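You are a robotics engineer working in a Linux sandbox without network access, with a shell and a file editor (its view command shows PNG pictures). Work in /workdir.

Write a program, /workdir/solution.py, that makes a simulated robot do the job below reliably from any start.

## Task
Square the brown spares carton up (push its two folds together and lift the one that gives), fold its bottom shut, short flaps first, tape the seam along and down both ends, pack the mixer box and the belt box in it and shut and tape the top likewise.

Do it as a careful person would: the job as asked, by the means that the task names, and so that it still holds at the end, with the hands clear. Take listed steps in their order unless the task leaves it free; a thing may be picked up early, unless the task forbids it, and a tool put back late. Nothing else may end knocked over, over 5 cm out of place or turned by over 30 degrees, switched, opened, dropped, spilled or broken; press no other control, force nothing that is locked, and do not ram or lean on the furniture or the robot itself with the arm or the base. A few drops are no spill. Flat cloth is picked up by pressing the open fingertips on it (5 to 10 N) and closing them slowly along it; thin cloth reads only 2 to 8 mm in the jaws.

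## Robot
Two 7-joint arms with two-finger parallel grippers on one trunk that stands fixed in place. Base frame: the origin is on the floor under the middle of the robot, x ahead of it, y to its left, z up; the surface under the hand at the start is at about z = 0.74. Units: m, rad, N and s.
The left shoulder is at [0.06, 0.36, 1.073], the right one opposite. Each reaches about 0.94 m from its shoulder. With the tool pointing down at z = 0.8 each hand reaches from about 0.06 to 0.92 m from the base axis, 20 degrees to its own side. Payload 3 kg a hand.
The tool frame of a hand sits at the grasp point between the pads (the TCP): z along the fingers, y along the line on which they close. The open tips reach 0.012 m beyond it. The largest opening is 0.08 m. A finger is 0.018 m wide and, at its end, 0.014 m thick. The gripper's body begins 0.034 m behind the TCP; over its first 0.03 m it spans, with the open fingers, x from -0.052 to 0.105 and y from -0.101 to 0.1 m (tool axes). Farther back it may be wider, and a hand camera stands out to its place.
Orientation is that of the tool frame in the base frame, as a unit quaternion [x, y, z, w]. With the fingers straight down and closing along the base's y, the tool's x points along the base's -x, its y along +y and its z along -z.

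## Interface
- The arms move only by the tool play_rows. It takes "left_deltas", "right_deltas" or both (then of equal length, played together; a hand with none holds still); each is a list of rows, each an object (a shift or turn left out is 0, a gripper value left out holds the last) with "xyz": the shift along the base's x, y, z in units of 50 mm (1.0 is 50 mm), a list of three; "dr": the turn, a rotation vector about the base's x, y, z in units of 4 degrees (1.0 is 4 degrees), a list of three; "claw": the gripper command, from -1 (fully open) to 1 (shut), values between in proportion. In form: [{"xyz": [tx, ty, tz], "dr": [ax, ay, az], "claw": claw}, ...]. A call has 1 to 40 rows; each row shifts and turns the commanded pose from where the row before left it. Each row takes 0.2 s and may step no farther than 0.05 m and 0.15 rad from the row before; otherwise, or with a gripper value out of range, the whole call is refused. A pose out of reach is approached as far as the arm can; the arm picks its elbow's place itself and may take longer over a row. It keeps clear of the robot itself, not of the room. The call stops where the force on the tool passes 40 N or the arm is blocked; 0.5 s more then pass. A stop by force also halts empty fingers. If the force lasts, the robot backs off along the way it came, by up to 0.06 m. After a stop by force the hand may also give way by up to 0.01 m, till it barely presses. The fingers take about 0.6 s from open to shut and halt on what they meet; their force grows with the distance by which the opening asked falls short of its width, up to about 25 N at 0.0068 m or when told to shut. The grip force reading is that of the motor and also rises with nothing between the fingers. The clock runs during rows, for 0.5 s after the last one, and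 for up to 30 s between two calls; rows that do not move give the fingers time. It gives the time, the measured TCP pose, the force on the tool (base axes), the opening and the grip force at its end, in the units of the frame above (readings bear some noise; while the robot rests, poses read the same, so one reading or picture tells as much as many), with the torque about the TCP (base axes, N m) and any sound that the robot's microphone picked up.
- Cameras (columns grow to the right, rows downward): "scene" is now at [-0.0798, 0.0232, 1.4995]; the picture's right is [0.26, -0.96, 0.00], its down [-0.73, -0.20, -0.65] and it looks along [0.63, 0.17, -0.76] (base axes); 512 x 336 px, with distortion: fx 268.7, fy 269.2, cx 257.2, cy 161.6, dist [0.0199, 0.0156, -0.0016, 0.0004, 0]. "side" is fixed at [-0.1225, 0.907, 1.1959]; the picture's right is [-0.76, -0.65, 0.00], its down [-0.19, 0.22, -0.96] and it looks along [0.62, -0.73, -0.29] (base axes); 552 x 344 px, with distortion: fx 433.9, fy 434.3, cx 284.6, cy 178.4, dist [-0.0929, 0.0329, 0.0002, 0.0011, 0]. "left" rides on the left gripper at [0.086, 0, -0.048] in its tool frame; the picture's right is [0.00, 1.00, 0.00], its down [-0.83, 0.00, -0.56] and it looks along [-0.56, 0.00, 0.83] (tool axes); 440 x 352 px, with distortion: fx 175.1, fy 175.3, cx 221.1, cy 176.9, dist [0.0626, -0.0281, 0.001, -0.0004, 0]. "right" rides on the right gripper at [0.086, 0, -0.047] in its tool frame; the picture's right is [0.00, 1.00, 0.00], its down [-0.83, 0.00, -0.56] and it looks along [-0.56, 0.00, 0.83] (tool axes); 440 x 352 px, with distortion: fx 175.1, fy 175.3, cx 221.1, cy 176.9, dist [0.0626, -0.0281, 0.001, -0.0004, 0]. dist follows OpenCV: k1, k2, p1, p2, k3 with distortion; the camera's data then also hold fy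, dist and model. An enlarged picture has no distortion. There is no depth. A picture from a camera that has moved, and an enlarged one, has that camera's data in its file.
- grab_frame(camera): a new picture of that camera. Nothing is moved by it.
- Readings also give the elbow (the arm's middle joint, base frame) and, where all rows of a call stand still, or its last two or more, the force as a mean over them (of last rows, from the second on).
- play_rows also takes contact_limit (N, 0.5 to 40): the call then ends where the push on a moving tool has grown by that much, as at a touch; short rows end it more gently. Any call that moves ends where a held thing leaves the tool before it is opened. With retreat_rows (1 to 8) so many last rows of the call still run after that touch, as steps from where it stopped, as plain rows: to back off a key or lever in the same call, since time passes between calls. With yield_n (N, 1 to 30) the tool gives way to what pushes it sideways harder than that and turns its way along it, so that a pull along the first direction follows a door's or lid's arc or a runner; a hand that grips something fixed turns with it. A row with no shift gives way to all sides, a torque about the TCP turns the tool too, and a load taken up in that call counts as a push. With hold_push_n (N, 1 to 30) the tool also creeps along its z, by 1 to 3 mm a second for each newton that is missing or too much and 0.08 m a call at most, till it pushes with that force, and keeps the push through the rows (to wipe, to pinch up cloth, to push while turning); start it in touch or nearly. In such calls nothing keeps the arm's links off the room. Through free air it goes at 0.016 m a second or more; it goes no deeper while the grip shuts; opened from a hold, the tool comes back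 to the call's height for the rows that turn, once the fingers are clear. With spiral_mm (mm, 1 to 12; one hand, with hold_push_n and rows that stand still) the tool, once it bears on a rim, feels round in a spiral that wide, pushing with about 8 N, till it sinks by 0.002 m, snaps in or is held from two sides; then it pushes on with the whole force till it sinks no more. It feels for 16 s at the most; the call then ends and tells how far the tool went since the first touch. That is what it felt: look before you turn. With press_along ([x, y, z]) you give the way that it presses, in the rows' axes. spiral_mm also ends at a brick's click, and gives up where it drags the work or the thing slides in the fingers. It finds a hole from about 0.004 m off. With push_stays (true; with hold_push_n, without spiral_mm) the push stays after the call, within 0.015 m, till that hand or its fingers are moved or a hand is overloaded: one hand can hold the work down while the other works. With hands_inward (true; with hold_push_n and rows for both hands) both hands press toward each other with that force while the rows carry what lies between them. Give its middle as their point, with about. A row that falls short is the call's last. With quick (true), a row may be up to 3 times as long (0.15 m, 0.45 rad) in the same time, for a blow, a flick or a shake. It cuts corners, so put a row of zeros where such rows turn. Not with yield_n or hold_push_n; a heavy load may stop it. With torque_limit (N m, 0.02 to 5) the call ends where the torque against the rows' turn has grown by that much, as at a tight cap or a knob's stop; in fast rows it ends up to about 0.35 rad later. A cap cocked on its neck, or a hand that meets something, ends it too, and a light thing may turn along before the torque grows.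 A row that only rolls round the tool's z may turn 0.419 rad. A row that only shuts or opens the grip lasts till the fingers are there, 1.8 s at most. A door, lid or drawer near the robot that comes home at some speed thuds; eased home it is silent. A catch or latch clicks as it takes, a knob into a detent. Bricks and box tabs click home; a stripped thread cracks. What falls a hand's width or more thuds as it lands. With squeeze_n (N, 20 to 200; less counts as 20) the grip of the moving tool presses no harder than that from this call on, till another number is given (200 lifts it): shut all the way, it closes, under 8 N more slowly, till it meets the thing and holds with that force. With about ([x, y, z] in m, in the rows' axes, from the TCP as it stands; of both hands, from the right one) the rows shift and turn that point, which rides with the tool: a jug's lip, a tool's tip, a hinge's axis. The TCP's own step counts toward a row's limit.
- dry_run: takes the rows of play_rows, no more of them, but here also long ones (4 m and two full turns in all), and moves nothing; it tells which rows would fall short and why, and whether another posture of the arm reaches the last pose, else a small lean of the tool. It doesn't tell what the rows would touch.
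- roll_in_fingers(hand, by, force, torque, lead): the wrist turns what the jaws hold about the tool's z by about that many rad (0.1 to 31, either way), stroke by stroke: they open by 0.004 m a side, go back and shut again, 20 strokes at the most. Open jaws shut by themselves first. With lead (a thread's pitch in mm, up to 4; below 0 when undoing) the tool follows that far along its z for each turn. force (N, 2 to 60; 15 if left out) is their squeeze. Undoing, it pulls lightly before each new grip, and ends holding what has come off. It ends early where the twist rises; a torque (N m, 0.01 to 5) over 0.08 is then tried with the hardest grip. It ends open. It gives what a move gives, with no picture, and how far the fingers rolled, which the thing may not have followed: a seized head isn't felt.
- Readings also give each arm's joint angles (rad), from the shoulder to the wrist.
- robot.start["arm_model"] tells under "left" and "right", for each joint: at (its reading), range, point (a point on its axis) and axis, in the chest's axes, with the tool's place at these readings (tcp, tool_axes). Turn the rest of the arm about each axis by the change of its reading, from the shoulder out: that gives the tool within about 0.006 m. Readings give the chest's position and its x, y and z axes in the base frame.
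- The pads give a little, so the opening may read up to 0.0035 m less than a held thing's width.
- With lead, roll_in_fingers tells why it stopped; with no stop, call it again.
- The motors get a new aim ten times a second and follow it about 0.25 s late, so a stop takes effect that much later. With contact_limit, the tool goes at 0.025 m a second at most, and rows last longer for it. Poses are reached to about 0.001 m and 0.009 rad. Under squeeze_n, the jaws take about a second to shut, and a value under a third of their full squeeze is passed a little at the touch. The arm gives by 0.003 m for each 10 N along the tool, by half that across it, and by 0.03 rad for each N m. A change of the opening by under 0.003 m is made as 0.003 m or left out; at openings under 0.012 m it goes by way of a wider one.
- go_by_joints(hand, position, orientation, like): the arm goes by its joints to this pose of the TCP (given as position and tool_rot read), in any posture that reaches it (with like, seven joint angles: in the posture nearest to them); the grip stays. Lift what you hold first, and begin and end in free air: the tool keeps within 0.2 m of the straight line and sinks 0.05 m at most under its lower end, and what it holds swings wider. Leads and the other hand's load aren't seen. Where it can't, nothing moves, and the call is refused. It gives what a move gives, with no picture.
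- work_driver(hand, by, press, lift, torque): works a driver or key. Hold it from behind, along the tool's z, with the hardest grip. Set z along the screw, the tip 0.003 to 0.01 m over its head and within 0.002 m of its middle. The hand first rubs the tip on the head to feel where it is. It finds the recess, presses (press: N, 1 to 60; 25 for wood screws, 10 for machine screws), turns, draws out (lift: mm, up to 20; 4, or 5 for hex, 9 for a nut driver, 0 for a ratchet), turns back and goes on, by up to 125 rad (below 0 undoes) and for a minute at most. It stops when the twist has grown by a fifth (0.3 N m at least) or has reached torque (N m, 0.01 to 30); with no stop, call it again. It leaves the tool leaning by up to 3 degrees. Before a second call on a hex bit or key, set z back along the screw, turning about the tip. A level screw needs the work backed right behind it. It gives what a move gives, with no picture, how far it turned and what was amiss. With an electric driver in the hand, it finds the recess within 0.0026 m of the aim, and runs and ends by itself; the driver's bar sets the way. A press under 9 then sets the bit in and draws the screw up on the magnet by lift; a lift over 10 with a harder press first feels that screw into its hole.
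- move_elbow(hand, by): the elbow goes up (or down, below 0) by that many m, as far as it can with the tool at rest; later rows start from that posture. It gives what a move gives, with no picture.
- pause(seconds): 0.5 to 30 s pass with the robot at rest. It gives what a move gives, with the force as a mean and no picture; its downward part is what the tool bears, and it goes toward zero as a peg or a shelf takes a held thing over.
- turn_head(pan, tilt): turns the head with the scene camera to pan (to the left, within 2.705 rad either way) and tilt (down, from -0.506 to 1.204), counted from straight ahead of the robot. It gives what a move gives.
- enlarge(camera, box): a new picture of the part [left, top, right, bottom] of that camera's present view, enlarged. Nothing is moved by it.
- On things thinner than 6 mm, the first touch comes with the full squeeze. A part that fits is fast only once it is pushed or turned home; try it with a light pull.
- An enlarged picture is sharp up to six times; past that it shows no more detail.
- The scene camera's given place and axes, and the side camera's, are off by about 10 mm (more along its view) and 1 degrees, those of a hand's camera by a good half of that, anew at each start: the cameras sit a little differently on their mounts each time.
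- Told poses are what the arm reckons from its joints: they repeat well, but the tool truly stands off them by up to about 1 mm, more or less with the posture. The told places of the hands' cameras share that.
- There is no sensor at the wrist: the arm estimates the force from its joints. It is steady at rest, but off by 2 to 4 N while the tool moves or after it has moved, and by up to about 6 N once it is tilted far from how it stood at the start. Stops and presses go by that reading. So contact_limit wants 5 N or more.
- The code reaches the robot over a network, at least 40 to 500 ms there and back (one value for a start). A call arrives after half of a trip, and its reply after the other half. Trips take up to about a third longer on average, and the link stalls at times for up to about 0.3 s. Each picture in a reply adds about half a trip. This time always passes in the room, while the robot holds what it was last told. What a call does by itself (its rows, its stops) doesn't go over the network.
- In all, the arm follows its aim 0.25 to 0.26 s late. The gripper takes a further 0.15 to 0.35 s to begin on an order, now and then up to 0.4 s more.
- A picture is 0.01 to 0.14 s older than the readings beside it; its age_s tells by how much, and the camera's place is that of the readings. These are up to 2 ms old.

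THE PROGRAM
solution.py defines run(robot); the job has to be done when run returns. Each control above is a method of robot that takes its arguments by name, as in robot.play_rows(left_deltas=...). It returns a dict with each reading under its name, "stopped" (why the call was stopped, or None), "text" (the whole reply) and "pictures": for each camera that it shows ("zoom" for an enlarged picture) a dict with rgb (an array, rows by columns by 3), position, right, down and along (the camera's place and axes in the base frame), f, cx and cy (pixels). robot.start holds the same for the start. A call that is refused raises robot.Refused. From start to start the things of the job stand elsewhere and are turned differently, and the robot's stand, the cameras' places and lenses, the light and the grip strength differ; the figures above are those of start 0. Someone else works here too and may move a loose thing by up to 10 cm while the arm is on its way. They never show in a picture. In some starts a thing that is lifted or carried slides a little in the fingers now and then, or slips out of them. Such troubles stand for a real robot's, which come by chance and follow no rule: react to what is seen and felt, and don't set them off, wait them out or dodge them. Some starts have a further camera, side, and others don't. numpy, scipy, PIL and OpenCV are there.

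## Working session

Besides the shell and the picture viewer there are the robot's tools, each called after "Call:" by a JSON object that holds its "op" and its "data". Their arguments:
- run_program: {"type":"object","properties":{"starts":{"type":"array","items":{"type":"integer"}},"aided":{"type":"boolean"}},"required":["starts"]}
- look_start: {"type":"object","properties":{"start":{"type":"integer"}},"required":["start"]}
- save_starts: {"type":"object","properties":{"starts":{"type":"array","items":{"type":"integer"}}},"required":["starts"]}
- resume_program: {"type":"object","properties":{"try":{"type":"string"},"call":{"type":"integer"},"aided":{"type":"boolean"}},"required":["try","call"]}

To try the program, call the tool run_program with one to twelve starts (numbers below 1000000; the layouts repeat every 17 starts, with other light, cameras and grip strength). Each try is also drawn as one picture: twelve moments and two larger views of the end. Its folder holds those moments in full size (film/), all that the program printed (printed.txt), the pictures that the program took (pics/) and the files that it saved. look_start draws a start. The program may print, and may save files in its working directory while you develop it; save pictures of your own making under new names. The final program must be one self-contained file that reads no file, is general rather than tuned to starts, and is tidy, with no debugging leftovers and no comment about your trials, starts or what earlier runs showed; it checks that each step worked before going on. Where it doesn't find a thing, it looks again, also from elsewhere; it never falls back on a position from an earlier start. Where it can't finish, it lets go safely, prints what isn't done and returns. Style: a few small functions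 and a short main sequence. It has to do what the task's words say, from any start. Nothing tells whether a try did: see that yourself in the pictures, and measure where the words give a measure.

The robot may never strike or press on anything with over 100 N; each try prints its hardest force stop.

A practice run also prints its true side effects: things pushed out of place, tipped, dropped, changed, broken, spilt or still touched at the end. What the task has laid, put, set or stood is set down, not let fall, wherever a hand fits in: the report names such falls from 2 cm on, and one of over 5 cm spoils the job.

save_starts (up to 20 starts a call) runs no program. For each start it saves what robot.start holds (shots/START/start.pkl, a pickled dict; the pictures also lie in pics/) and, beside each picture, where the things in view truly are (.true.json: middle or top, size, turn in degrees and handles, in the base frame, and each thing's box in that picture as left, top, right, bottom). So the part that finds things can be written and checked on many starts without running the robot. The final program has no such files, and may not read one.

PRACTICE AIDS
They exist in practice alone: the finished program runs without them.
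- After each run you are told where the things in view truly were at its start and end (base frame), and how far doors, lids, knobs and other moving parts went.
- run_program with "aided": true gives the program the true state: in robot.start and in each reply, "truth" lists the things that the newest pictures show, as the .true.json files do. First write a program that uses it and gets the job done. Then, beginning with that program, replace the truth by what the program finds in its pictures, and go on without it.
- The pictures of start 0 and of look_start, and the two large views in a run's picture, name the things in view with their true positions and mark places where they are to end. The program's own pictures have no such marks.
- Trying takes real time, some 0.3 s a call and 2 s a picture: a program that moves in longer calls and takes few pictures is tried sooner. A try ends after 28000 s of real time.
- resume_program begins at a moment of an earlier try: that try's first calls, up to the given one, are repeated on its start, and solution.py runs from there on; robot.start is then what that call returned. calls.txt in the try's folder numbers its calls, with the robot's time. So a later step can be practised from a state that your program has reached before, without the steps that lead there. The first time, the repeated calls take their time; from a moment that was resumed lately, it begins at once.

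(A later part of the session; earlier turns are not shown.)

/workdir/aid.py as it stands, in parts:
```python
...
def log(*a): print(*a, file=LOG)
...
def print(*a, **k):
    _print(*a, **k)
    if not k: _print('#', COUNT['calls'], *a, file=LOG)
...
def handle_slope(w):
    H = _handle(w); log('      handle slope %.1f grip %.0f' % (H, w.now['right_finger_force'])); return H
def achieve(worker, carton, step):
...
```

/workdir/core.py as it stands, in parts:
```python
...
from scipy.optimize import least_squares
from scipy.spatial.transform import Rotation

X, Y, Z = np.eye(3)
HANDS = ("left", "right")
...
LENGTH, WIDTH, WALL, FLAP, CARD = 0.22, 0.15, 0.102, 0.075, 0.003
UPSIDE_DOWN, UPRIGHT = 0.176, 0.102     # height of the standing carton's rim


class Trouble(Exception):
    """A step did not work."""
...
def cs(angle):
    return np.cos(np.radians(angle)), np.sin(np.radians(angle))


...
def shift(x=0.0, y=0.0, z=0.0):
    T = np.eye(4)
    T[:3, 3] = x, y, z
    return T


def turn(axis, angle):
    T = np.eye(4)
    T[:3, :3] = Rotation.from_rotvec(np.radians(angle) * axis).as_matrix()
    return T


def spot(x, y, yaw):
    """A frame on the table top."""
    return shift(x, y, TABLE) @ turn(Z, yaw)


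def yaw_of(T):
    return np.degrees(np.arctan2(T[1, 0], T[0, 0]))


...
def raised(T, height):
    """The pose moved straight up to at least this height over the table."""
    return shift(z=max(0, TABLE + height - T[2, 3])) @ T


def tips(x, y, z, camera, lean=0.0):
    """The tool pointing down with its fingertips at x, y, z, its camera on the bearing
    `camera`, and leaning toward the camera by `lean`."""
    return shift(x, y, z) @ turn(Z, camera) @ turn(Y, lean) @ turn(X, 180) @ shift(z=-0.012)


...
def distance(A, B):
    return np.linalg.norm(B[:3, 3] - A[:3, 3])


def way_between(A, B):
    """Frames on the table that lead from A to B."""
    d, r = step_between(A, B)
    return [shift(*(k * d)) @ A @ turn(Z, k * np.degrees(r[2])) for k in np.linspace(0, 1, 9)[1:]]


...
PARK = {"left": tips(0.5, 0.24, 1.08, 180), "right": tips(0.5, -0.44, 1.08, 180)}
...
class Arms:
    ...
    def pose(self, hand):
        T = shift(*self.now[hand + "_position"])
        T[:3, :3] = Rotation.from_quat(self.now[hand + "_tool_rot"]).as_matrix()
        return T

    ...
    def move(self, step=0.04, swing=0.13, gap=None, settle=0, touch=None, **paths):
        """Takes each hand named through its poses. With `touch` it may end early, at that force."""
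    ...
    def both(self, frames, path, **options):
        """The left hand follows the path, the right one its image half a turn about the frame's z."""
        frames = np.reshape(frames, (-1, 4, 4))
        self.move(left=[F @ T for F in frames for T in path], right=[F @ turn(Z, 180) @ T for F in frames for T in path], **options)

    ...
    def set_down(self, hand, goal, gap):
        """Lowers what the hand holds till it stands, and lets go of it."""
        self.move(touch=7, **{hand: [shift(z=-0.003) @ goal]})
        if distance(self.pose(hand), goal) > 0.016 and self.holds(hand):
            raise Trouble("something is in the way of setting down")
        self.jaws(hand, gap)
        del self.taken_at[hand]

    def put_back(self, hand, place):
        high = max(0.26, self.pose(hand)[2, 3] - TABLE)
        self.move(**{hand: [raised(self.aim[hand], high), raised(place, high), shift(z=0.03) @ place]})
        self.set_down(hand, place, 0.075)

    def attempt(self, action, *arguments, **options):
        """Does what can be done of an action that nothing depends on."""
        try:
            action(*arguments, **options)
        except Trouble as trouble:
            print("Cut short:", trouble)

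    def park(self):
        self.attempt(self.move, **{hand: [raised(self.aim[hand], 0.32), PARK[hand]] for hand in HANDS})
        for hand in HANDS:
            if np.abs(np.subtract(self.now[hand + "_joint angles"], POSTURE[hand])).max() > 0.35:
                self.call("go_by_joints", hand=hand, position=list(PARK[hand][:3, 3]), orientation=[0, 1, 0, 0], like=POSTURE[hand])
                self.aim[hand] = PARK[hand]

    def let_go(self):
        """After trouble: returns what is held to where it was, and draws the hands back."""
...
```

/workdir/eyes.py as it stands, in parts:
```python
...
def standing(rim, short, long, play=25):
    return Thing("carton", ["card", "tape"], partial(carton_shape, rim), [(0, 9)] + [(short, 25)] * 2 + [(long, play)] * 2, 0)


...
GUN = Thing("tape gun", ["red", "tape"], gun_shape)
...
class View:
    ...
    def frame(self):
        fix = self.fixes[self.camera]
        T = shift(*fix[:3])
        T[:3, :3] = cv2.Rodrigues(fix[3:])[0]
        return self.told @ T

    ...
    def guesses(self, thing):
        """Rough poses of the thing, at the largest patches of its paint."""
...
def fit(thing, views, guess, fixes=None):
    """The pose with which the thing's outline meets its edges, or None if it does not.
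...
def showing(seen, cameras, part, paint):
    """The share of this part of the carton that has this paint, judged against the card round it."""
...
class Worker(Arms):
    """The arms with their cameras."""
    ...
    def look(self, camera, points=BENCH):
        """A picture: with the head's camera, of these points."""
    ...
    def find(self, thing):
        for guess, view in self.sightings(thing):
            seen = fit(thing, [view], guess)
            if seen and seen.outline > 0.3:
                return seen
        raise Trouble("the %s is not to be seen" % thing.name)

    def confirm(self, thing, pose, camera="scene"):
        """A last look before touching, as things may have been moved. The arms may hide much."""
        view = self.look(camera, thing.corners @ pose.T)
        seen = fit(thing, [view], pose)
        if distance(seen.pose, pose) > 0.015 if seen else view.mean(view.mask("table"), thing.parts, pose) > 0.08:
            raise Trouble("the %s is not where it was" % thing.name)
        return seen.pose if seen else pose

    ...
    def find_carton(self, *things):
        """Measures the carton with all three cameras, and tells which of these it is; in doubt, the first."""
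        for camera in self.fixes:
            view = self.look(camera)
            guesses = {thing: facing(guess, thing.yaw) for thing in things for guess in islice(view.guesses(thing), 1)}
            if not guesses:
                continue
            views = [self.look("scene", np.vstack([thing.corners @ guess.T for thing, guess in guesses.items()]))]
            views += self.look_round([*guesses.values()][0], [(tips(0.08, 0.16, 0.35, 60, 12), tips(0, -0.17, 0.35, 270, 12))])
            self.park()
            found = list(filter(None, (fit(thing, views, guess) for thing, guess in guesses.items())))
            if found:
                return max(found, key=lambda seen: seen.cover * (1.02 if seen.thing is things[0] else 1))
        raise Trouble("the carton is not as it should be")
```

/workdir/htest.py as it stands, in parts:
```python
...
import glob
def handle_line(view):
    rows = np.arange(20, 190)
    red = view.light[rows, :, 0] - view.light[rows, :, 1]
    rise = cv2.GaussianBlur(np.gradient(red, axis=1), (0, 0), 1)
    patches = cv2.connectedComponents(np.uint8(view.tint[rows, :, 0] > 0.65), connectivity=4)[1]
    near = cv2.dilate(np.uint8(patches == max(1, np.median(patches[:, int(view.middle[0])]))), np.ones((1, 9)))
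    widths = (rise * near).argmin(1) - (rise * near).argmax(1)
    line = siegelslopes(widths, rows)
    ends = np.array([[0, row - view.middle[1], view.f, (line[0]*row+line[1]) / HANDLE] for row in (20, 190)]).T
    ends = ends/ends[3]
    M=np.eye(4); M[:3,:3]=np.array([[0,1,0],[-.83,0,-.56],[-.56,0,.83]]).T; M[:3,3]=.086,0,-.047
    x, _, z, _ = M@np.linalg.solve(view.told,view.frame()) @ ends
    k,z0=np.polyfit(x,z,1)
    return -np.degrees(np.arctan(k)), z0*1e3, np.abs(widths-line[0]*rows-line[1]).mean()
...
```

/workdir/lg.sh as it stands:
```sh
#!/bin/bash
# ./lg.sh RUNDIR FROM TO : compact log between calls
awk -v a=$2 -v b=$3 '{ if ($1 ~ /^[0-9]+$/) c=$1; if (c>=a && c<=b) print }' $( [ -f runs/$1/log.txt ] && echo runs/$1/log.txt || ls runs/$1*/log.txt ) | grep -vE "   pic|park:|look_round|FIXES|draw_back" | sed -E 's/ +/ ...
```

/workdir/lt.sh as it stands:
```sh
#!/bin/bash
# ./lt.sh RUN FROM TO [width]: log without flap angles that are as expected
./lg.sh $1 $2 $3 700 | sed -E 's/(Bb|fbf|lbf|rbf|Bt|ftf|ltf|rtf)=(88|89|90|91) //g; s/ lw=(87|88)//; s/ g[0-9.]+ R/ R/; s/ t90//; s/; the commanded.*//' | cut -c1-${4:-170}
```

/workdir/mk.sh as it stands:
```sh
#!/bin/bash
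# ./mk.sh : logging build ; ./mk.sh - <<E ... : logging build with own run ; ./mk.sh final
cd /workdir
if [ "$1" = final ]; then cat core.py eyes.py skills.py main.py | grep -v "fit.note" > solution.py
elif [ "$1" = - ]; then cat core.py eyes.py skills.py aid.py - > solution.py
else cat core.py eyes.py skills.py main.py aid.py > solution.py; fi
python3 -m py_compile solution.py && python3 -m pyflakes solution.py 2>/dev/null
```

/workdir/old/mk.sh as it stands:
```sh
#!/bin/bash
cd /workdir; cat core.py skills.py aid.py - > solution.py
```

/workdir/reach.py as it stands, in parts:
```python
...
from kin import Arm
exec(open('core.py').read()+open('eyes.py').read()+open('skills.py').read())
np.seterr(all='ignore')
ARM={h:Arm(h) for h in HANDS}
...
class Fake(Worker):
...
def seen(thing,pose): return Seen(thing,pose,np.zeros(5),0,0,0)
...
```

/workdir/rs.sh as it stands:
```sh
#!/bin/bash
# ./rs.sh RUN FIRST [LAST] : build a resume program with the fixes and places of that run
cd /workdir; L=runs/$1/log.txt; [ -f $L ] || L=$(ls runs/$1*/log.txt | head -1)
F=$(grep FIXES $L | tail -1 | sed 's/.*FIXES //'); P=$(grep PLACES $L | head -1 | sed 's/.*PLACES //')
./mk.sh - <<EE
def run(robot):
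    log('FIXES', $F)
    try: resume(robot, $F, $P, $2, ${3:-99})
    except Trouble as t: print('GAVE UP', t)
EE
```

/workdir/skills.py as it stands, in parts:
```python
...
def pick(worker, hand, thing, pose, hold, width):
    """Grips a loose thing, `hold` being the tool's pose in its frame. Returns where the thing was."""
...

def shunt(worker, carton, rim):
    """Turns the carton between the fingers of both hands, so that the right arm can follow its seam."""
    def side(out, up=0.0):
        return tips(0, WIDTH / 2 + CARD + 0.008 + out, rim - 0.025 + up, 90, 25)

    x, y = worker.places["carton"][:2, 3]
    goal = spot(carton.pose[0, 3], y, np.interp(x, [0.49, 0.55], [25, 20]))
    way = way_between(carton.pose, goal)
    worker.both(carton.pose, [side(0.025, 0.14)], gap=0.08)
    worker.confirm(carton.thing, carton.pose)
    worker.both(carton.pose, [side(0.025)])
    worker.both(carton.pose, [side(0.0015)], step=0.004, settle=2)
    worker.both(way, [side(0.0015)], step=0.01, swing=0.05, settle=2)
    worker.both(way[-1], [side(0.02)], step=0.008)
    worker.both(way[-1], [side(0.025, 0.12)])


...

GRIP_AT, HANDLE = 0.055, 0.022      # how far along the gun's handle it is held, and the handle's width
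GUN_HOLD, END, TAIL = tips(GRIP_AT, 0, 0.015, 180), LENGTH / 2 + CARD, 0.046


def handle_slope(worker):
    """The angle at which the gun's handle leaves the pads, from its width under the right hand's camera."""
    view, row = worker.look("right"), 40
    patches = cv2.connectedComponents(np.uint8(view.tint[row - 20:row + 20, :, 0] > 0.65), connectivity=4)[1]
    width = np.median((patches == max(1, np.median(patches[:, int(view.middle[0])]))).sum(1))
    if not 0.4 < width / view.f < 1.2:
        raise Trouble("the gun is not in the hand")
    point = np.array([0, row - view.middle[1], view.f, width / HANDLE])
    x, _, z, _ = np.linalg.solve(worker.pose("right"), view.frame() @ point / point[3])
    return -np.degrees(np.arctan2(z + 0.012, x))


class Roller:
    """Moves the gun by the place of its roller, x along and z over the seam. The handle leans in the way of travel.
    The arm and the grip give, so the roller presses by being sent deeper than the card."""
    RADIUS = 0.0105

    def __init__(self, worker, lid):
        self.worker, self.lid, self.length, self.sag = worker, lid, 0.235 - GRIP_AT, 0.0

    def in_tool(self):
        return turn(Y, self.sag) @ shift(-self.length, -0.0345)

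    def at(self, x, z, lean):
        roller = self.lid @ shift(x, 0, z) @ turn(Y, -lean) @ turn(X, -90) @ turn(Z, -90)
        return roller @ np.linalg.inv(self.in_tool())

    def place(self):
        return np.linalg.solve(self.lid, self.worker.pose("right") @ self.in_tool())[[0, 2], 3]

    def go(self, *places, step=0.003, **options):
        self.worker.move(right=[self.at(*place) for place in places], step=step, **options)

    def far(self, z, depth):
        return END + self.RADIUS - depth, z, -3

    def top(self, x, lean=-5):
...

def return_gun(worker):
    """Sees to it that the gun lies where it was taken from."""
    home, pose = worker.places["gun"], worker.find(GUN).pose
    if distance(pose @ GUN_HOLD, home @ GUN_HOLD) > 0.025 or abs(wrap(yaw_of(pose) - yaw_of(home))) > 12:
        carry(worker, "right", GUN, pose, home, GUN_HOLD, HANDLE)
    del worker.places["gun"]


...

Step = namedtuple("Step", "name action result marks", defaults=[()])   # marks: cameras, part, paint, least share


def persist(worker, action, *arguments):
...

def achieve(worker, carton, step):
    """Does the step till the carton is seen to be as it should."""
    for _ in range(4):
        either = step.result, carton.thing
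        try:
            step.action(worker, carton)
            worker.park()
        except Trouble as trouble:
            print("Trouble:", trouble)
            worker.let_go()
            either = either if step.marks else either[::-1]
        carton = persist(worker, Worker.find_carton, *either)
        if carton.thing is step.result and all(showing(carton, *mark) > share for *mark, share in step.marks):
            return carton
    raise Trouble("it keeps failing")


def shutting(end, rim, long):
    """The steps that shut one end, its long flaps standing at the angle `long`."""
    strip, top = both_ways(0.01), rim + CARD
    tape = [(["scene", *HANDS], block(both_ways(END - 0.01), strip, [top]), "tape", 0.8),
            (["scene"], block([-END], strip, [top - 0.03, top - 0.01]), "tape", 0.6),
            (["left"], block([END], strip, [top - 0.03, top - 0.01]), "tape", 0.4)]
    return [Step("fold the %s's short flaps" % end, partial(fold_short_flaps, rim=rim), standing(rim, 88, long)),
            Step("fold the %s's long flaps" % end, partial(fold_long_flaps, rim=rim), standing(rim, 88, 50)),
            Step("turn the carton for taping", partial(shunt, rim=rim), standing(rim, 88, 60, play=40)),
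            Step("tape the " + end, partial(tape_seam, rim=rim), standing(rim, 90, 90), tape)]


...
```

```bash
cd /workdir; cp skills.py old/skills_067.py; cp eyes.py old/eyes_067.py; cp core.py old/core_067.py
python3 - <<'E'
import re
s=open('skills.py').read()
a=s.index("def shunt("); b=s.index("# Flaps")
s=s[:a]+'''def shunt(worker, carton, rim, goal):
    """Slides the carton to the goal, the open fingers astride two opposite corners."""
    def corner(out, up=0.0):
        apex = shift(END + np.radians(min(0, carton.angles[0])) * WIDTH / 2, WIDTH / 2 + CARD) @ turn(Z, 45)
        return apex @ tips(out - 0.032, 0, rim - 0.025 + up, 0, 30)

    way = way_between(carton.pose, goal)
    worker.both(carton.pose, [corner(0.03, 0.14)], gap=0.08)
    worker.confirm(carton.thing, carton.pose)
    worker.both(carton.pose, [corner(0.03)])
    worker.both(carton.pose, [corner(0.001)], step=0.005, settle=2)
    worker.both(way, [corner(0.001)], step=0.01, swing=0.05, settle=2)
    worker.both(goal, [corner(0.025)], step=0.008)
    worker.both(goal, [corner(0.03, 0.12)])
    worker.park()


'''+s[b:]
a=s.index("GRIP_AT, HANDLE ="); b=s.index("def return_gun")
s=s[:a]+'''GRIP_AT, HANDLE = 0.055, 0.022      # how far along the gun's handle it is held, and the handle's width
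GUN_HOLD, TAIL = tips(GRIP_AT, 0, 0.015, 180), 0.046


def handle_line(worker):
    """How the gun's handle lies in the jaws, from its width under the right hand's camera: its angle and its depth."""
    view, rows = worker.look("right"), np.arange(20, 190)
    patches = cv2.connectedComponents(np.uint8(view.tint[rows, :, 0] > 0.65), connectivity=4)[1]
    handle = cv2.dilate(np.uint8(patches == max(1, np.median(patches[:, int(view.middle[0])]))), np.ones((1, 9)))
    rise = handle * cv2.GaussianBlur(np.gradient(view.light[rows, :, 0] - view.light[rows, :, 1], axis=1), (0, 0), 1)
    widths = np.polyval(siegelslopes(rise.argmin(1) - rise.argmax(1), rows), rows)
    if widths.min() < 0.2 * view.f:
        raise Trouble("the gun is not in the hand")
    points = np.array([0 * rows, rows - view.middle[1], 0 * rows + view.f, widths / HANDLE]) * HANDLE / widths
    x, _, z, _ = np.linalg.solve(worker.pose("right"), view.frame() @ points)
    slope, depth = np.polyfit(x, z, 1)
    return np.array([-np.degrees(np.arctan(slope)), depth])


class Roller:
    """Moves the gun by the place of its roller, x along and z over the seam. The handle leans in the way of travel.
    The arm and the grip give, so the roller presses by being sent deeper than the card."""
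    RADIUS = 0.0105

    def __init__(self, worker, lid):
        self.worker, self.lid, self.gap = worker, lid, worker.now["right_finger_gap"]
        self.length, self.sag, self.slide = 0.235 - GRIP_AT, 0.0, 0.0

    def in_tool(self):
        return shift(z=self.slide) @ turn(Y, self.sag) @ shift(-self.length, -0.0345)

    def at(self, x, z, lean):
        roller = self.lid @ shift(x, 0, z) @ turn(Y, -lean) @ turn(X, -90) @ turn(Z, -90)
        return roller @ np.linalg.inv(self.in_tool())

    def place(self):
        """The roller's x and z, and the handle's lean."""
        T = np.linalg.solve(self.lid, self.worker.pose("right") @ self.in_tool())
        return T[0, 3], T[2, 3], np.degrees(np.arctan2(-T[0, 0], T[2, 0]))

    def go(self, *places, step=0.003, **options):
        self.worker.move(right=[self.at(*place) for place in places], step=step, **options)

    def far(self, z, depth):
        return END + self.RADIUS - depth, z, -3

    def top(self, x, lean=-5):
        return x, self.RADIUS - 0.005, lean

    def near(self, z, depth, lean=52):
        return depth - END - self.RADIUS, z, lean

    def catch(self):
        """Rolls up the far wall, starting anew and harder till the tape is heard to pay out."""
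        for depth in (0.01, 0.012, 0.015):
            self.go(self.far(-TAIL, -0.014), step=0.02)
            self.worker.sounds = ""
            self.go(self.far(-TAIL, depth), self.far(0.01 - TAIL, depth + 0.001))
            if "rip" in self.worker.sounds:
                self.worker.sounds = ""
                return self.go(self.far(-0.002, depth + 0.005), step=0.004)
            self.go(self.far(0.01 - TAIL, -0.014), step=0.008)
        raise Trouble("the tape does not catch")

    def check(self):
        """A snagged gun twists and so forces the jaws apart."""
        if self.worker.now["right_finger_gap"] > self.gap + 0.0015:
            raise Trouble("the roller is snagged")
        if "snap" in self.worker.sounds:
            raise Trouble("the tape has parted")

    def feel_top(self, x):
        """Presses on the seam and learns the gun's length from it."""
        for _ in range(4):
            self.check()
            self.go(self.top(x), settle=2)
            off = self.place()[1] - self.RADIUS
            self.length += off
            if abs(off) < 0.0012:
                return
        raise Trouble("the roller does not meet the carton")

    def cut(self):
        """Tips the gun till its blade parts the tape."""
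        for lean in range(47, 30, -3):
            c, s = cs(90 - lean)
            self.go(self.near(0.004 - TAIL, 0.0085 - max(0, 0.0255 * s - 0.013 * c - 0.012), lean), swing=0.03, settle=1)
            if "snap" in self.worker.sounds:
                return
        raise Trouble("the blade does not cut")

    def leave(self):
        """Takes the gun off the wall and up, which also tears tape that is not cut."""
        x, z, lean = self.place()
        x = np.sign(x) * (END + 0.03) if z < 0 else x
        self.worker.attempt(self.go, (x, z, lean), step=0.005)
        self.worker.attempt(self.go, (x + 0.005, 0.07, lean), (np.clip(x, -0.05, 0.1), 0.11, 0), step=0.03)


def run_tape(worker, roller):
    """The left hand holds the long flaps down while the gun runs up the far end, along the seam and down the near end."""
    clamp, steady = roller.lid @ tips(-0.06, 0, 0, 180, 12), roller.lid @ tips(0.02, 0.06, 0, 90, 35)
    roller.go((END + 0.027, 0.1, 0), (END + 0.027, 0.02, 0), step=0.04)
    worker.move(left=[shift(z=0.06) @ PARK["left"], shift(z=0.122) @ clamp, shift(z=0.057) @ clamp], gap=0.065)
    worker.move(left=[shift(z=-0.005) @ clamp], step=0.008, settle=2)
    roller.catch()
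    roller.go((END - 0.003, 0.007, -4), (END - 0.001, 0.016, -5), (END - 0.012, 0.016, -5), (END - 0.018, 0.011, -5))
    roller.feel_top(END - 0.022)
    roller.go(roller.top(0.07), step=0.005)
    roller.check()
    worker.move(left=[shift(z=0.062) @ clamp, shift(z=0.065) @ steady, shift(z=0.015) @ steady], step=0.03)
    worker.move(left=[shift(z=-0.002) @ steady], step=0.004, settle=2)
    roller.go(roller.top(0.003 - END, 0), step=0.006)
    roller.check()
    roller.go((-END - 0.008, 0.0055, 0), (-END - 0.017, 0.002, 10), (-END - 0.016, -0.003, 30), (-END - 0.014, -0.008, 52), step=0.005)
    roller.go(roller.near(-0.01, 0.005), roller.near(0.004 - TAIL, 0.008))
    roller.cut()


def tape_seam(worker, carton, rim):
    """Sets the carton where the right arm can follow its seam, and tapes it."""
    x, y = worker.places["carton"][:2, 3]
    goal = spot(min(0.555, x + 0.03), y, np.interp(x, [0.46, 0.52], [25, 20]))
    if distance(carton.pose, goal) > 0.015 or abs(yaw_of(carton.pose) - yaw_of(goal)) > 4:
        shunt(worker, carton, rim, goal)
        carton = worker.find_carton(standing(rim, 88, 65, play=35))
    home = worker.places.setdefault("gun", pick(worker, "right", GUN, worker.find(GUN).pose, GUN_HOLD, HANDLE))
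    roller, line, grasp = Roller(worker, carton.pose @ shift(z=rim + CARD)), handle_line(worker), worker.aim["right"]
    worker.taken_at["right"] = home @ GUN_HOLD
    worker.move(right=[shift(z=(rim + 0.16) * k * k) @ grasp for k in np.linspace(0.05, 1, 20)])
    roller.go((0.05, 0.1, 0), step=0.02, swing=0.08, settle=2)
    roller.sag, roller.slide = handle_line(worker) - line
    if abs(roller.sag) > 8 or abs(roller.slide) > 0.008:
        raise Trouble("the gun has slid in the fingers")
    worker.confirm(carton.thing, carton.pose)
    try:
        run_tape(worker, roller)
    finally:
        roller.leave()
    worker.let_go()


'''+s[b:]
s=s.replace('''Step = namedtuple("Step", "name action result marks", defaults=[()])   # marks: cameras, part, paint, least share
''','''# A mark is (cameras, part of the carton, paint, least share). A step in one go is done anew after any trouble.
Step = namedtuple("Step", "name action result marks in_one_go", defaults=[(), False])
''')
a=s.index("def achieve("); b=s.index("def shutting")
s=s[:a]+'''def achieve(worker, carton, step):
    """Does the step till the carton is seen to be as it should."""
    for _ in range(6):
        either, counts = (step.result, carton.thing), True
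        try:
            step.action(worker, carton)
            worker.park()
        except Trouble as trouble:
            print("Trouble:", trouble)
            worker.let_go()
            either, counts = either if step.marks else either[::-1], not step.in_one_go
        carton = persist(worker, Worker.find_carton, *either)
        if counts and carton.thing is step.result and all(showing(carton, *mark) > share for *mark, share in step.marks):
            return carton
    raise Trouble("it keeps failing")


'''+s[b:]
s=s.replace('''            Step("turn the carton for taping", partial(shunt, rim=rim), standing(rim, 88, 60, play=40)),
            Step("tape the " + end, partial(tape_seam, rim=rim), standing(rim, 90, 90), tape)]''','''            Step("tape the " + end, partial(tape_seam, rim=rim), standing(rim, 90, 90), tape, in_one_go=True)]''')
open('skills.py','w').write(s)
c=open('core.py').read()
c=c.replace("from scipy.spatial.transform import Rotation\n","from scipy.spatial.transform import Rotation\nfrom scipy.stats import siegelslopes\n")
c=c.replace("UPSIDE_DOWN, UPRIGHT = 0.176, 0.102     # height of the standing carton's rim\n","END = LENGTH / 2 + CARD\nUPSIDE_DOWN, UPRIGHT = 0.176, 0.102     # height of the standing carton's rim\n")
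c=c.replace("distance(self.pose(hand), goal) > 0.016 and","distance(self.pose(hand), goal) > 0.03 and").replace("raised(place, high), shift(z=0.03) @ place]","raised(place, high), shift(z=0.04) @ place]")
open('core.py','w').write(c)
e=open('eyes.py').read()
e=e.replace("found = list(filter(None, (fit(thing, views, guess) for thing, guess in guesses.items())))","found = [fit(thing, views, guess) for thing, guess in guesses.items()]\n            found = [seen for seen in found if seen and seen.outline > 0.2 and seen.cover > 0]")
open('eyes.py','w').write(e)
d=open('aid.py').read()
d=d.replace("handle_slope","handle_line").replace("log('      handle slope %.1f grip %.0f' % (H, w.now['right_finger_force']))","log('      handle slope %.1f depth %.1f grip %.0f' % (H[0], H[1] * 1e3, w.now['right_finger_force']))")
open('aid.py','w').write(d)
E
grep ===== runs/067_start47/log.txt; grep -h "fit carton slr OK" runs/067_start*/log.txt | sed -E 's/.*\(([0-9]+), [0-9.]+, [0-9.]+, (-?[0-9]+), ([0-9.]+)\).*/\3/' | sort -n | head -20 | tr '\n' ' '
```

```text
===== square the carton up after call 82 PLACES {'carton': [0.555, -0.11, -10.0]}
===== stand it bottom up after call 101 PLACES {'carton': [0.555, -0.11, -10.0]}
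===== fold the bottom's short flaps after call 118 PLACES {'carton': [0.555, -0.11, -10.0]}
===== fold the bottom's long flaps after call 133 PLACES {'carton': [0.555, -0.11, -10.0]}
===== turn the carton for taping after call 149 PLACES {'carton': [0.555, -0.11, -10.0]}
===== tape the bottom after call 165 PLACES {'carton': [0.555, -0.11, -10.0]}
0.1 0.1 0.1 0.1 0.1 0.1 0.1 0.11 0.16 0.26 0.28 0.32 0.32 0.32 0.33 0.35 0.35 0.35 0.36 0.36 
```

```bash
cd /workdir; ./rs.sh 067_start47 4 4
```

```text
(no output)
```

Call:
{"op": "resume_program", "data": {"try": "067_start47", "call": 149, "aided": true}}

```text
start 47: the program ran to its end; ended at 604 s after 99 calls; force stops 0; side effects: none; picture: runs/068_start47/film.png
truly, at the start (base frame, m): brown spares carton middle [0.599, -0.154, 0.742], turned -80.0 degrees; mixer box middle [0.665, 0.068, 0.759], turned -23.0 degrees; brown spares carton inside top [0.555, -0.162, 0.818], turned -80.0 degrees; belt box middle [0.795, -0.121, 0.757], turned -169.0 degrees; brown spares carton back bottom flap middle [0.537, -0.317, 0.751], turned to 0.0 degrees (shut 90.0, open 0.0); brown spares carton back wall middle [0.624, -0.302, 0.751], turned to 178.0 degrees (shut 90.0, open 0.0); brown spares carton left wall middle [0.593, -0.12, 0.748], turned to 2.0 degrees (shut 90.0, open 0.0); brown spares carton left bottom flap middle [0.509, -0.134, 0.748], turned to 0.0 degrees (shut 90.0, open 0.0); brown spares carton left top flap middle [0.677, -0.105, 0.748], turned to 0.0 degrees (shut 90.0, open 0.0); brown spares carton back top flap middle [0.712, -0.287, 0.751], turned to 0.0 degrees (shut 90.0, open 0.0); red tape gun middle [0.692, -0.549, 0.769], turned 9.0 degrees; brown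 spares carton front bottom flap middle [0.511, -0.169, 0.742], turned to 0.0 degrees (shut 90.0, open 0.0); brown spares carton front top flap middle [0.687, -0.139, 0.742], turned to 0.0 degrees (shut 90.0, open 0.0)
truly, at the end (base frame, m): brown spares carton middle [0.585, -0.182, 0.866], turned 21.0 degrees; mixer box middle [0.661, 0.242, 0.759], turned -90.0 degrees; brown spares carton inside top [0.558, -0.11, 0.911], turned 21.0 degrees; belt box middle [0.54, 0.202, 0.757], turned -90.0 degrees; brown spares carton front bottom flap middle [0.572, -0.146, 0.917], turned to 90.3 degrees (shut 90.0, open 0.0); brown spares carton left bottom flap middle [0.486, -0.135, 0.913], turned to 90.3 degrees (shut 90.0, open 0.0); brown spares carton back wall middle [0.525, -0.04, 0.866], turned to 87.7 degrees (shut 90.0, open 0.0); brown spares carton back bottom flap middle [0.539, -0.076, 0.917], turned to 90.3 degrees (shut 90.0, open 0.0); brown spares carton left wall middle [0.45, -0.15, 0.866], turned to 92.3 degrees (shut 90.0, open 0.0); red tape gun middle [0.694, -0.549, 0.769], turned 8.0 degrees; brown spares carton front top flap middle [0.585, -0.181, 0.778], turned to 1.4 degrees (shut 90.0, open 0.0); brown spares carton back top flap middle [0.526, -0.04, 0.778], turned to 0.6 degrees (shut 90.0, open 0.0); brown spares carton left top flap middle [0.45, -0.15, 0.782], turned to -0.0 degrees (shut 90.0, open 0.0)
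truly, parts that move: brown spares carton back bottom flap turns from 90 (shut) to 0 (open) degrees: 0 at the start, -2 to 90.3 on the way, 90.3 at the end; brown spares carton back wall turns from 90 (shut) to 0 (open) degrees: 178 at the start, 45.4 to 178 on the way, 87.7 at the end; brown spares carton left wall turns from 90 (shut) to 0 (open) degrees: 2 at the start, 2 to 134.6 on the way, 92.3 at the end; brown spares carton left bottom flap turns from 90 (shut) to 0 (open) degrees: 0 at the start, 0 to 152 on the way, 90.3 at the end; brown spares carton left top flap turns from 90 (shut) to 0 (open) degrees: 0 at the start, 0 to 0 on the way, -0 at the end; brown spares carton back top flap turns from 90 (shut) to 0 (open) degrees: 0 at the start, -0.1 to 1.1 on the way, 0.6 at the end; brown spares carton front bottom flap turns from 90 (shut) to 0 (open) degrees: 0 at the start, 0 to 90.4 on the way, 90.3 at the end; brown spares carton front top flap turns from 90 (shut) to 0 (open) degrees: 0 at the start, 0 to 1.4 on the way, 1.4 at the end
Trouble: a pose was out of reach
Cut short: a pose was out of reach
Cut short: a pose was out of reach
Cut short: a pose was out of reach
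```

```bash
cd /workdir; ./lt.sh 068 1 200 190
```

```text
3 look:431 turn_head t375 | Bb=53 fbf=53 [.529, -.184, .866] y-10 
 fit carton slr OK [.543 -.11 ] -10.3 [2 88 88 54 52] (454, .97, .003, 48368, .48) err(-1.6 -1.8 -.3)
===== tape the bottom after call 11 PLACES {'carton': [.555, -.11, -10.0]}
12 shunt:668 t394 L[.672 -.052 1.042] F[-1 0 -1] R[.414 -.169 1.043] F[0 0 0] g79.9 | Bb=53 fbf=53 [.529, -.184, .866] y-10 
 fit carton s OK [.544 -.11 ] -10.2 [1 88 88 54 52] (226, 1.0, .001, 24352, .53) err(-.3 -1.7 -.2)
14 shunt:670 t396 L[.672 -.051 .902] F[0 0 -1] R[.414 -.168 .902] F[-2 0 1] g79.9 | Bb=53 fbf=53 [.529, -.184, .866] y-10 
15 shunt:671 t399 L[.648 -.068 .902] F[-1 0 -1] R[.438 -.153 .903] F[-2 0 0] g79.9 | Bb=53 fbf=52 [.528, -.185, .866] y-10 
16 shunt:672 t403 L[.624 -.021 .901] F[1 3 -2] R[.486 -.2 .902] F[-4 -1 0] g79.9 | Bb=53 fbf=52 lw=92 [.578, -.183, .867] y15 
17 shunt:673 t405 L[.634 0. .902] F[-1 0 0] R[.475 -.221 .902] F[0 0 0] g79.9 | Bb=53 fbf=52 lw=92 [.578, -.183, .866] y15 
18 shunt:674 t407 L[.635 .004 .991] F[-2 2 0] R[.474 -.224 .984] F[0 0 1] g79.9 | Bb=53 fbf=52 lw=92 [.578, -.183, .866] y15 right hand out of reach, approached as far as the arm can: row 3 
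# 18 Trouble: a pose was out of reach
19 let_go:195 t408 L[.636 .004 .992] F[-2 1 0] g75.0 | Bb=53 fbf=52 lw=92 [.578, -.183, .866] y15 
20 let_go:196 t410 L[.653 .041 1.061] F[-2 0 -2] g75.0 | Bb=53 fbf=52 lw=92 [.578, -.183, .866] y15 
21 let_go:197 t411 L[.652 .04 1.061] F[-2 0 -2] g75.0 | Bb=53 fbf=52 lw=92 [.578, -.183, .866] y15 
22 let_go:195 t412 R[.474 -.224 .983] F[0 0 1] g74.9 | Bb=53 fbf=52 lw=92 [.578, -.183, .866] y15 
23 let_go:196 t413 R[.471 -.226 .99 ] F[0 0 0] g74.9 | Bb=53 fbf=52 lw=92 [.578, -.183, .866] y15 right hand out of reach, approached as far as the arm can: row 1 (row 1: joint 5, 6 at its e
# 23 Cut short: a pose was out of reach
24 let_go:197 t414 R[.471 -.226 .992] F[0 0 1] g74.9 | Bb=53 fbf=52 lw=92 [.578, -.183, .866] y15 right hand out of reach, approached as far as the arm can: row 1 (row 1: joint 5, 6 at its e
# 24 Cut short: a pose was out of reach
# 25 Cut short: a pose was out of reach
 fit carton slr OK [.554 -.111] 14.5 [-2 90 90 89 89] (344, .77, .007, 47119, .37) err(-1.0 -.7 -.5)
 fit carton slr OK [.554 -.111] 14.5 [-2 88 88 55 52] (449, .93, .008, 48259, .43) err(-.6 -.8 -.5)
35 shunt:668 t442 L[.644 -.005 1.041] F[-1 2 -1] R[.464 -.217 1.041] F[1 1 1] g79.9 | Bb=53 fbf=52 lw=92 [.578, -.183, .866] y15 
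 fit carton s OK [.555 -.111] 14.6 [-2 88 88 54 52] (266, .97, .006, 29212, .56) err(.2 -1.5 -.4)
37 shunt:670 t445 L[.645 -.004 .901] F[-2 2 1] R[.464 -.217 .901] F[0 0 0] g79.9 | Bb=53 fbf=52 lw=92 [.578, -.183, .866] y15 
38 shunt:671 t447 L[.63 -.029 .901] F[3 4 0] R[.479 -.193 .901] F[-2 -1 1] g79.9 | Bb=53 fbf=52 lw=92 [.578, -.184, .867] y15 
39 shunt:672 t450 L[.623 -.022 .901] F[2 2 -2] R[.488 -.199 .901] F[-3 -1 1] g79.9 | Bb=53 fbf=52 lw=92 [.586, -.181, .867] y20 
40 shunt:673 t452 L[.632 -.001 .901] F[-2 1 0] R[.478 -.22 .902] F[0 0 1] g79.9 | Bb=53 fbf=52 lw=92 [.585, -.181, .866] y20 
41 shunt:674 t454 L[.634 .004 1.021] F[-2 2 -1] R[.477 -.225 1.022] F[-1 1 0] g79.9 | Bb=53 fbf=52 lw=92 [.585, -.181, .866] y20 
 fit carton slr OK [.555 -.112] 19.4 [-2 88 88 55 52] (459, .88, .007, 51235, .43) err(-1.2 -.7 -.6)
 fit tape gun s OK [.6 -.582] 8.8 [] (247, 1.0, .001, 13843, .54) err(-2.4 -1.4 -.2)
53 pick:518 t477 R[.654 -.574 .839] F[0 1 0] g79.9 | Bb=53 fbf=52 [.585, -.181, .866] y20 
 fit tape gun r OK [.602 -.579] 8.1 [] (199, .9, .028, 11129, .51) err(-.1 .6 -.9)
55 pick:520 t482 R[.657 -.572 .767] F[1 1 1] g79.9 | Bb=53 fbf=52 [.585, -.181, .866] y20 
56 grip:156 t484 R[.657 -.572 .767] F[1 2 1] g22.3 | GUN h[55 -2 -2] sag.0 tw.9 Bb=53 fbf=52 [.585, -.181, .866] y20 
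 handle slope -.2 depth -11.5 grip 25
58 tape_seam:878 t489 R[.657 -.572 1.102] F[0 1 -5] g22.0 | GUN h[55 0 -2] sag.4 tw-.8 Bb=53 fbf=52 [.585, -.181, .866] y20 
59 tape_seam:879 t495 R[.634 -.084 1.197] F[1 1 -5] g21.8 | GUN h[55 0 -2] sag.3 tw-.2 Bb=53 fbf=52 lw=92 [.585, -.181, .866] y20 
 handle slope -.8 depth -13.8 grip 25
 fit carton s OK [.556 -.112] 19.6 [-2 88 88 54 52] (272, .99, .004, 32601, .54) err(-.3 -1.7 -.4)
62 run_tape:851 t499 R[.718 -.052 1.117] F[2 2 -5] g21.8 | GUN h[55 0 -3] sag.4 tw.3 Bb=53 fbf=52 lw=92 [.585, -.181, .866] y20 
63 run_tape:852 t503 L[.496 -.132 .988] F[1 0 0] g65.0 | GUN h[54 0 -3] sag.5 tw-.3 Bb=53 fbf=52 lw=92 [.585, -.181, .866] y20 
64 run_tape:853 t506 L[.496 -.133 .932] F[0 -1 14] g63.6 | GUN h[54 0 -3] sag.3 tw.3 lw=92 [.585, -.181, .866] y20 
65 catch:804 t507 R[.724 -.05 1.05 ] F[1 2 -4] g21.8 | GUN h[54 0 -3] sag.5 tw-.1 lw=92 [.585, -.181, .866] y20 
66 catch:806 t511 R[.702 -.058 1.06 ] F[6 3 -5] g22.7 rip | GUN h[54 -2 -4] sag.7 tw2.5 lw=92 [.585, -.182, .867] y20 
67 catch:809 t513 R[.698 -.058 1.095] F[6 5 -5] g23.0 rip, rip | GUN h[54 -4 -4] sag.8 tw3.8 lw=92 [.584, -.182, .867] y20 
68 run_tape:855 t517 R[.69 -.061 1.108] F[2 1 5] g22.0 rip | GUN h[53 0 -4] sag.4 tw.1 lw=92 [.585, -.181, .866] y20 
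69 feel_top:824 t519 R[.687 -.062 1.108] F[3 2 13] g21.8 | GUN h[54 0 -3] sag.3 tw-.1 lw=92 [.585, -.181, .866] y20 
70 feel_top:824 t521 R[.686 -.062 1.108] F[2 2 9] g21.8 | GUN h[54 0 -3] sag.3 tw-.2 lw=92 [.585, -.181, .866] y20 
71 run_tape:857 t523 R[.667 -.069 1.108] F[3 3 9] g22.0 rip | GUN h[53 0 -3] sag.3 tw-.3 lw=92 [.585, -.181, .866] y20 
72 run_tape:859 t527 L[.551 -.041 .945] F[-1 2 0] g65.0 | GUN h[54 1 -3] sag.4 tw-.6 lw=92 [.585, -.181, .866] y20 
73 run_tape:860 t529 L[.552 -.042 .933] F[-1 0 16] g65.0 | GUN h[54 0 -3] sag.3 tw-.1 lw=92 [.585, -.181, .866] y20 
74 run_tape:861 t537 R[.48 -.136 1.105] F[0 1 -2] g22.1 rip, rip, rip, rip, rip | GUN h[54 1 -3] sag.3 tw-.8 lw=92 [.585, -.181, .866] y20 
75 run_tape:863 t546 R[.319 -.193 1.05 ] F[2 0 -4] g22.0 | GUN h[53 0 -3] sag.4 tw-.0 lw=92 [.585, -.181, .866] y20 
76 run_tape:864 t550 R[.329 -.19 1.016] F[-3 -1 -3] g22.5 rip, rip | GUN h[53 2 -3] sag.6 tw-2.8 lw=92 [.585, -.181, .866] y20 
77 cut:835 t552 R[.342 -.185 1.026] F[-2 -1 -4] g22.8 snap | GUN h[52 3 -3] sag.6 tw-3.4 lw=92 [.585, -.181, .866] y20 
78 leave:844 t554 R[.32 -.194 1.024] F[2 1 -4] g22.8 | GUN h[53 2 -3] sag.6 tw-2.8 lw=92 [.585, -.181, .866] y20 
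79 leave:845 t558 R[.541 -.115 1.211] F[3 0 -4] g21.8 | GUN h[52 0 -3] sag.2 tw-.2 lw=92 [.585, -.181, .866] y20 
80 let_go:195 t559 L[.552 -.042 .934] F[-2 0 0] g75.0 | GUN h[52 0 -3] sag.4 tw-.2 lw=92 [.585, -.182, .866] y21 
81 let_go:196 t561 L[.536 .002 .993] F[0 2 -2] g75.0 | GUN h[52 0 -3] sag.4 tw-.2 lw=92 [.585, -.182, .866] y21 
82 let_go:197 t562 L[.536 .003 1.054] F[-1 1 0] g75.0 | GUN h[52 0 -3] sag.4 tw-.2 lw=92 [.585, -.182, .866] y21 
83 put_back:171 t569 R[.656 -.571 .808] F[1 2 -3] g22.0 | GUN h[53 -1 -2] sag.6 tw-.1 lw=92 [.585, -.182, .866] y21 
84 set_down:163 t572 R[.656 -.572 .767] F[0 1 -2] g21.8 | GUN h[52 0 -2] sag.3 tw-.5 lw=92 [.585, -.182, .866] y21 STOP in row 2 (right hand): the force on the tool changed by as much as was
85 set_down:166 t574 R[.656 -.571 .767] F[0 1 0] g75.5 | lw=92 [.585, -.182, .866] y21 
86 let_go:195 t575 R[.656 -.571 .767] F[0 1 0] g75.5 | lw=92 [.585, -.182, .866] y21 
87 let_go:196 t577 R[.655 -.571 .847] F[0 1 0] g75.5 | lw=92 [.585, -.182, .866] y21 
88 let_go:197 t580 R[.656 -.571 1.059] F[0 0 0] g75.5 | lw=92 [.585, -.182, .866] y21 
 fit carton slr OK [.554 -.112] 20.0 [-2 90 90 89 85] (349, .72, .005, 47551, .37) err(-1.5 .0 -1.0)
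 fit carton slr OK [.554 -.112] 19.5 [-2 88 88 53 51] (367, .84, .028, 45839, .35) err(-1.7 -.2 -1.5)
 mark ['scene', 'left', 'right'] tape 1.0
 mark ['scene'] tape 1.0
 mark ['left'] tape 1.0
```

```bash
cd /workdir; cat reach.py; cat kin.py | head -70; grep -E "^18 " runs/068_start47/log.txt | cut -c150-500
```

```text
"""offline reach check: fake arms follow the paths from the park posture"""
import numpy as np, sys
from kin import Arm
exec(open('core.py').read()+open('eyes.py').read()+open('skills.py').read())
np.seterr(all='ignore')
ARM={h:Arm(h) for h in HANDS}
for a in ARM.values(): a.lim[3,0]=0.5
def chain(h,q):
    p,R,P,A=ARM[h].fk(q); z=R[:,2]; K=[P[0],P[3],P[4],p-0.222*z,p-0.11*z]
    return np.vstack([np.linspace(a,b,6) for a,b in zip(K,K[1:])])
class Fake(Worker):
    sounds='rip snap'
    def __setattr__(s,k,v):
        if k!='sounds': object.__setattr__(s,k,v)
    def __init__(s):
        s.worst={h:(9,0,0) for h in HANDS}; s.d=(9,0); s.n=0; s.places={}; s.taken_at={}; s.low=9; s.things={}; s.Q=[]; s.park()
    def park(s):
        s.aim=dict(PARK); s.q={h:ARM[h].ik(np.array(POSTURE[h]),PARK[h][:3,3],PARK[h][:3,:3]) for h in HANDS}
    def move(s,**k):
        P={h:k[h] for h in HANDS if h in k}; s.n+=1
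        for i in range(max(map(len,P.values()))):
            for h in P:
                T=P[h][min(i,len(P[h])-1)]; a=ARM[h]; s.aim[h]=T
                if s.worst[h][0]<-0.5: continue
                s.q[h]=q=a.follow(s.q[h],[(T[:3,3],T[:3,:3])],null=0.05)[0]
                m=np.minimum(q-a.lim[:,0],a.lim[:,1]-q); v=m.min() if np.linalg.norm(a.fk(q)[0]-T[:3,3])<0.002 else -9
                if v<s.worst[h][0]: s.worst[h]=(max(v,-9),m.argmin()+1,s.n)
            C=[chain(h,s.q[h]) for h in HANDS]; s.low=min(s.low,*(c[:,2].min()-TABLE for c in C))
            s.d=min(s.d,(np.linalg.norm(C[0][:,None]-C[1][None],axis=2).min(),s.n))
        s.Q.append(dict(s.q))
    def pose(s,h): return s.aim[h]
    def grip(s,*a): pass
    def call(s,*a,**k): pass
    def jaws(s,*a): pass
    def confirm(s,thing,pose,*a): return pose
    def find(s,thing): return seen(thing,s.things[thing])
    def set_down(s,hand,goal,gap): s.move(**{hand:[goal]})
    def __str__(f): return ' '.join('%5.2f j%d m%-2d'%f.worst[h] if f.worst[h][0]<9 else '      -     ' for h in HANDS)+' d%.2f m%d low%.2f'%(*f.d,f.low)
def seen(thing,pose): return Seen(thing,pose,np.zeros(5),0,0,0)
handle_in_hand=lambda w: np.eye(4)
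import pickle,numpy as np
from scipy.spatial.transform import Rotation as Rot
S=pickle.load(open('/workdir/shots/1/start.pkl','rb')); CH=np.array([0,0,1.073])
class Arm:
    def __init__(s,h):
        m=S['arm_model'][h]; s.at=np.array(m['at']); s.lim=np.array(m['range']); s.pt=np.array(m['point'])+CH; s.ax=np.array(m['axis']); s.ax/=np.linalg.norm(s.ax,axis=1)[:,None]
        s.tcp=np.array(m['tcp'])+CH; s.R=Rot.from_matrix(np.array(m['tool_axes']).T).as_matrix(); s.home=s.at.copy()
    def fk(s,q):
        R=np.eye(3); t=np.zeros(3); P=[];A=[]
        Q=Rot.from_rotvec(s.ax*(q-s.at)[:,None]).as_matrix()
        for i in range(7):
            P.append(R@s.pt[i]+t); A.append(R@s.ax[i]); t=t+R@(s.pt[i]-Q[i]@s.pt[i]); R=R@Q[i]
        return R@s.tcp+t,R@s.R,np.array(P),np.array(A)
    def ik(s,q,p,R,it=12,null=0.0):
        q=q.copy()
        for _ in range(it):
            p0,R0,P,A=s.fk(q); e=np.r_[p-p0,Rot.from_matrix(R@R0.T).as_rotvec()]
            J=np.vstack([np.cross(A,p0-P).T,A.T]); Ji=J.T@np.linalg.inv(J@J.T+1e-5*np.eye(6))
            g=np.exp(-(q-s.lim[:,0])/0.25)-np.exp(-(s.lim[:,1]-q)/0.25)
            q=q+Ji@e+null*(np.eye(7)-Ji@J)@np.clip(g,-1,1)
            if np.abs(e).max()<1e-4 and not null: break
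        return q
    def follow(s,q,W,null=0.0):
        out=[]; p0,R0=s.fk(q)[:2]
        for p,R in W:
            rv=Rot.from_matrix(R@R0.T).as_rotvec(); k=int(max(1,np.linalg.norm(p-p0)/0.04,np.linalg.norm(rv)/0.13))
            for f in np.arange(1,k+1)/k: q=s.ik(q,p0+f*(p-p0),Rot.from_rotvec(rv*f).as_matrix()@R0,3,null)
            q=s.ik(q,p,R); out.append(q); p0,R0=p,R
        return np.array(out)
    def margin(s,Q):
        m=np.minimum(Q-s.lim[:,0],s.lim[:,1]-Q); i=np.unravel_index(m.argmin(),m.shape); return '%5.2f(j%d,w%d)'%(m.min(),i[1]+1,i[0])
 0.866] y15 t90  right hand out of reach, approached as far as the arm can: row 3 (row 3: joint 5, 6 at its end (1 is at the shoulder); short by 0.009 m and 0.0 rad)
```

```bash
cd /workdir; cat > t.py <<'E'
exec(open('reach.py').read())
print(ARM['right'].lim.T)
def shunt2(worker, pose, rim, goal, side, lean, up):
    def corner(out, up=0.0):
        apex = shift(side*(END-0.003), WIDTH / 2 + CARD) @ turn(Z, 90-45*side)
        return apex @ tips(out - 0.032, 0, rim - 0.025 + up, 0, lean)
    way = way_between(pose, goal)
    worker.both(pose, [corner(0.03, up)]); worker.both(pose, [corner(0.03)]); worker.both(pose, [corner(0.001)])
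    worker.both(way, [corner(0.001)]); worker.both(goal, [corner(0.025)]); worker.both(goal, [corner(0.03, up)]); worker.move(**{h:[raised(worker.aim[h],.32),PARK[h]] for h in HANDS})
for side in (1,-1):
  for lean in (30,15):
    for x,y,rim in ((.555,-.11,.176),(.47,-.11,.176),(.555,-.04,.176),(.47,-.04,.176),(.555,-.11,.102)):
        f=Fake(); shunt2(f,spot(x-.01,y,-10),rim,spot(min(.555,x+.03),y,np.interp(x,[.46,.52],[25,20])),side,lean,.1); print(side,lean,x,y,rim,f)
E
python3 t.py
```

```text
[[-2.86234 -1.72788 -2.86234  0.5     -2.86234 -0.57596 -3.64774]
 [ 2.86234  1.72788  2.86234  3.03687  2.86234  3.12414  2.07694]]
1 30 0.555 -0.11 0.176  0.38 j4 m1   0.06 j4 m2  d0.33 m4 low0.26
1 30 0.47 -0.11 0.176  0.71 j4 m7  -0.16 j4 m2  d0.33 m4 low0.26
1 30 0.555 -0.04 0.176  0.65 j4 m1   0.17 j4 m2  d0.33 m4 low0.26
1 30 0.47 -0.04 0.176  0.71 j4 m7  -0.77 j7 m7  d0.33 m4 low0.26
1 30 0.555 -0.11 0.102  0.49 j4 m1  -0.03 j1 m3  d0.33 m4 low0.18
1 15 0.555 -0.11 0.176  0.62 j4 m1   0.19 j4 m2  d0.27 m3 low0.27
1 15 0.47 -0.11 0.176  0.71 j4 m7  -0.03 j4 m2  d0.27 m3 low0.27
1 15 0.555 -0.04 0.176  0.71 j4 m7   0.30 j4 m2  d0.27 m4 low0.27
1 15 0.47 -0.04 0.176  0.71 j4 m7   0.10 j4 m2  d0.27 m3 low0.27
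1 15 0.555 -0.11 0.102  0.71 j4 m7   0.19 j4 m1  d0.27 m4 low0.19
-1 30 0.555 -0.11 0.176  0.20 j1 m7   0.53 j4 m7  d0.26 m7 low0.26
-1 30 0.47 -0.11 0.176 -0.63 j6 m7   0.68 j4 m7  d0.17 m7 low0.26
-1 30 0.555 -0.04 0.176  0.04 j1 m7   0.34 j4 m7  d0.29 m7 low0.26
-1 30 0.47 -0.04 0.176 -0.65 j1 m4   0.68 j4 m7  d0.33 m3 low0.26
-1 30 0.555 -0.11 0.102 -0.66 j6 m7   0.53 j4 m7  d0.19 m7 low0.18
-1 15 0.555 -0.11 0.176  0.60 j4 m2   0.68 j4 m7  d0.20 m4 low0.27
-1 15 0.47 -0.11 0.176  0.41 j4 m2   0.68 j4 m7  d0.20 m4 low0.27
-1 15 0.555 -0.04 0.176  0.46 j4 m2   0.68 j4 m7  d0.22 m4 low0.27
-1 15 0.47 -0.04 0.176  0.25 j4 m2   0.68 j4 m7  d0.22 m4 low0.27
-1 15 0.555 -0.11 0.102  0.61 j4 m1   0.68 j4 m7  d0.21 m4 low0.19
```

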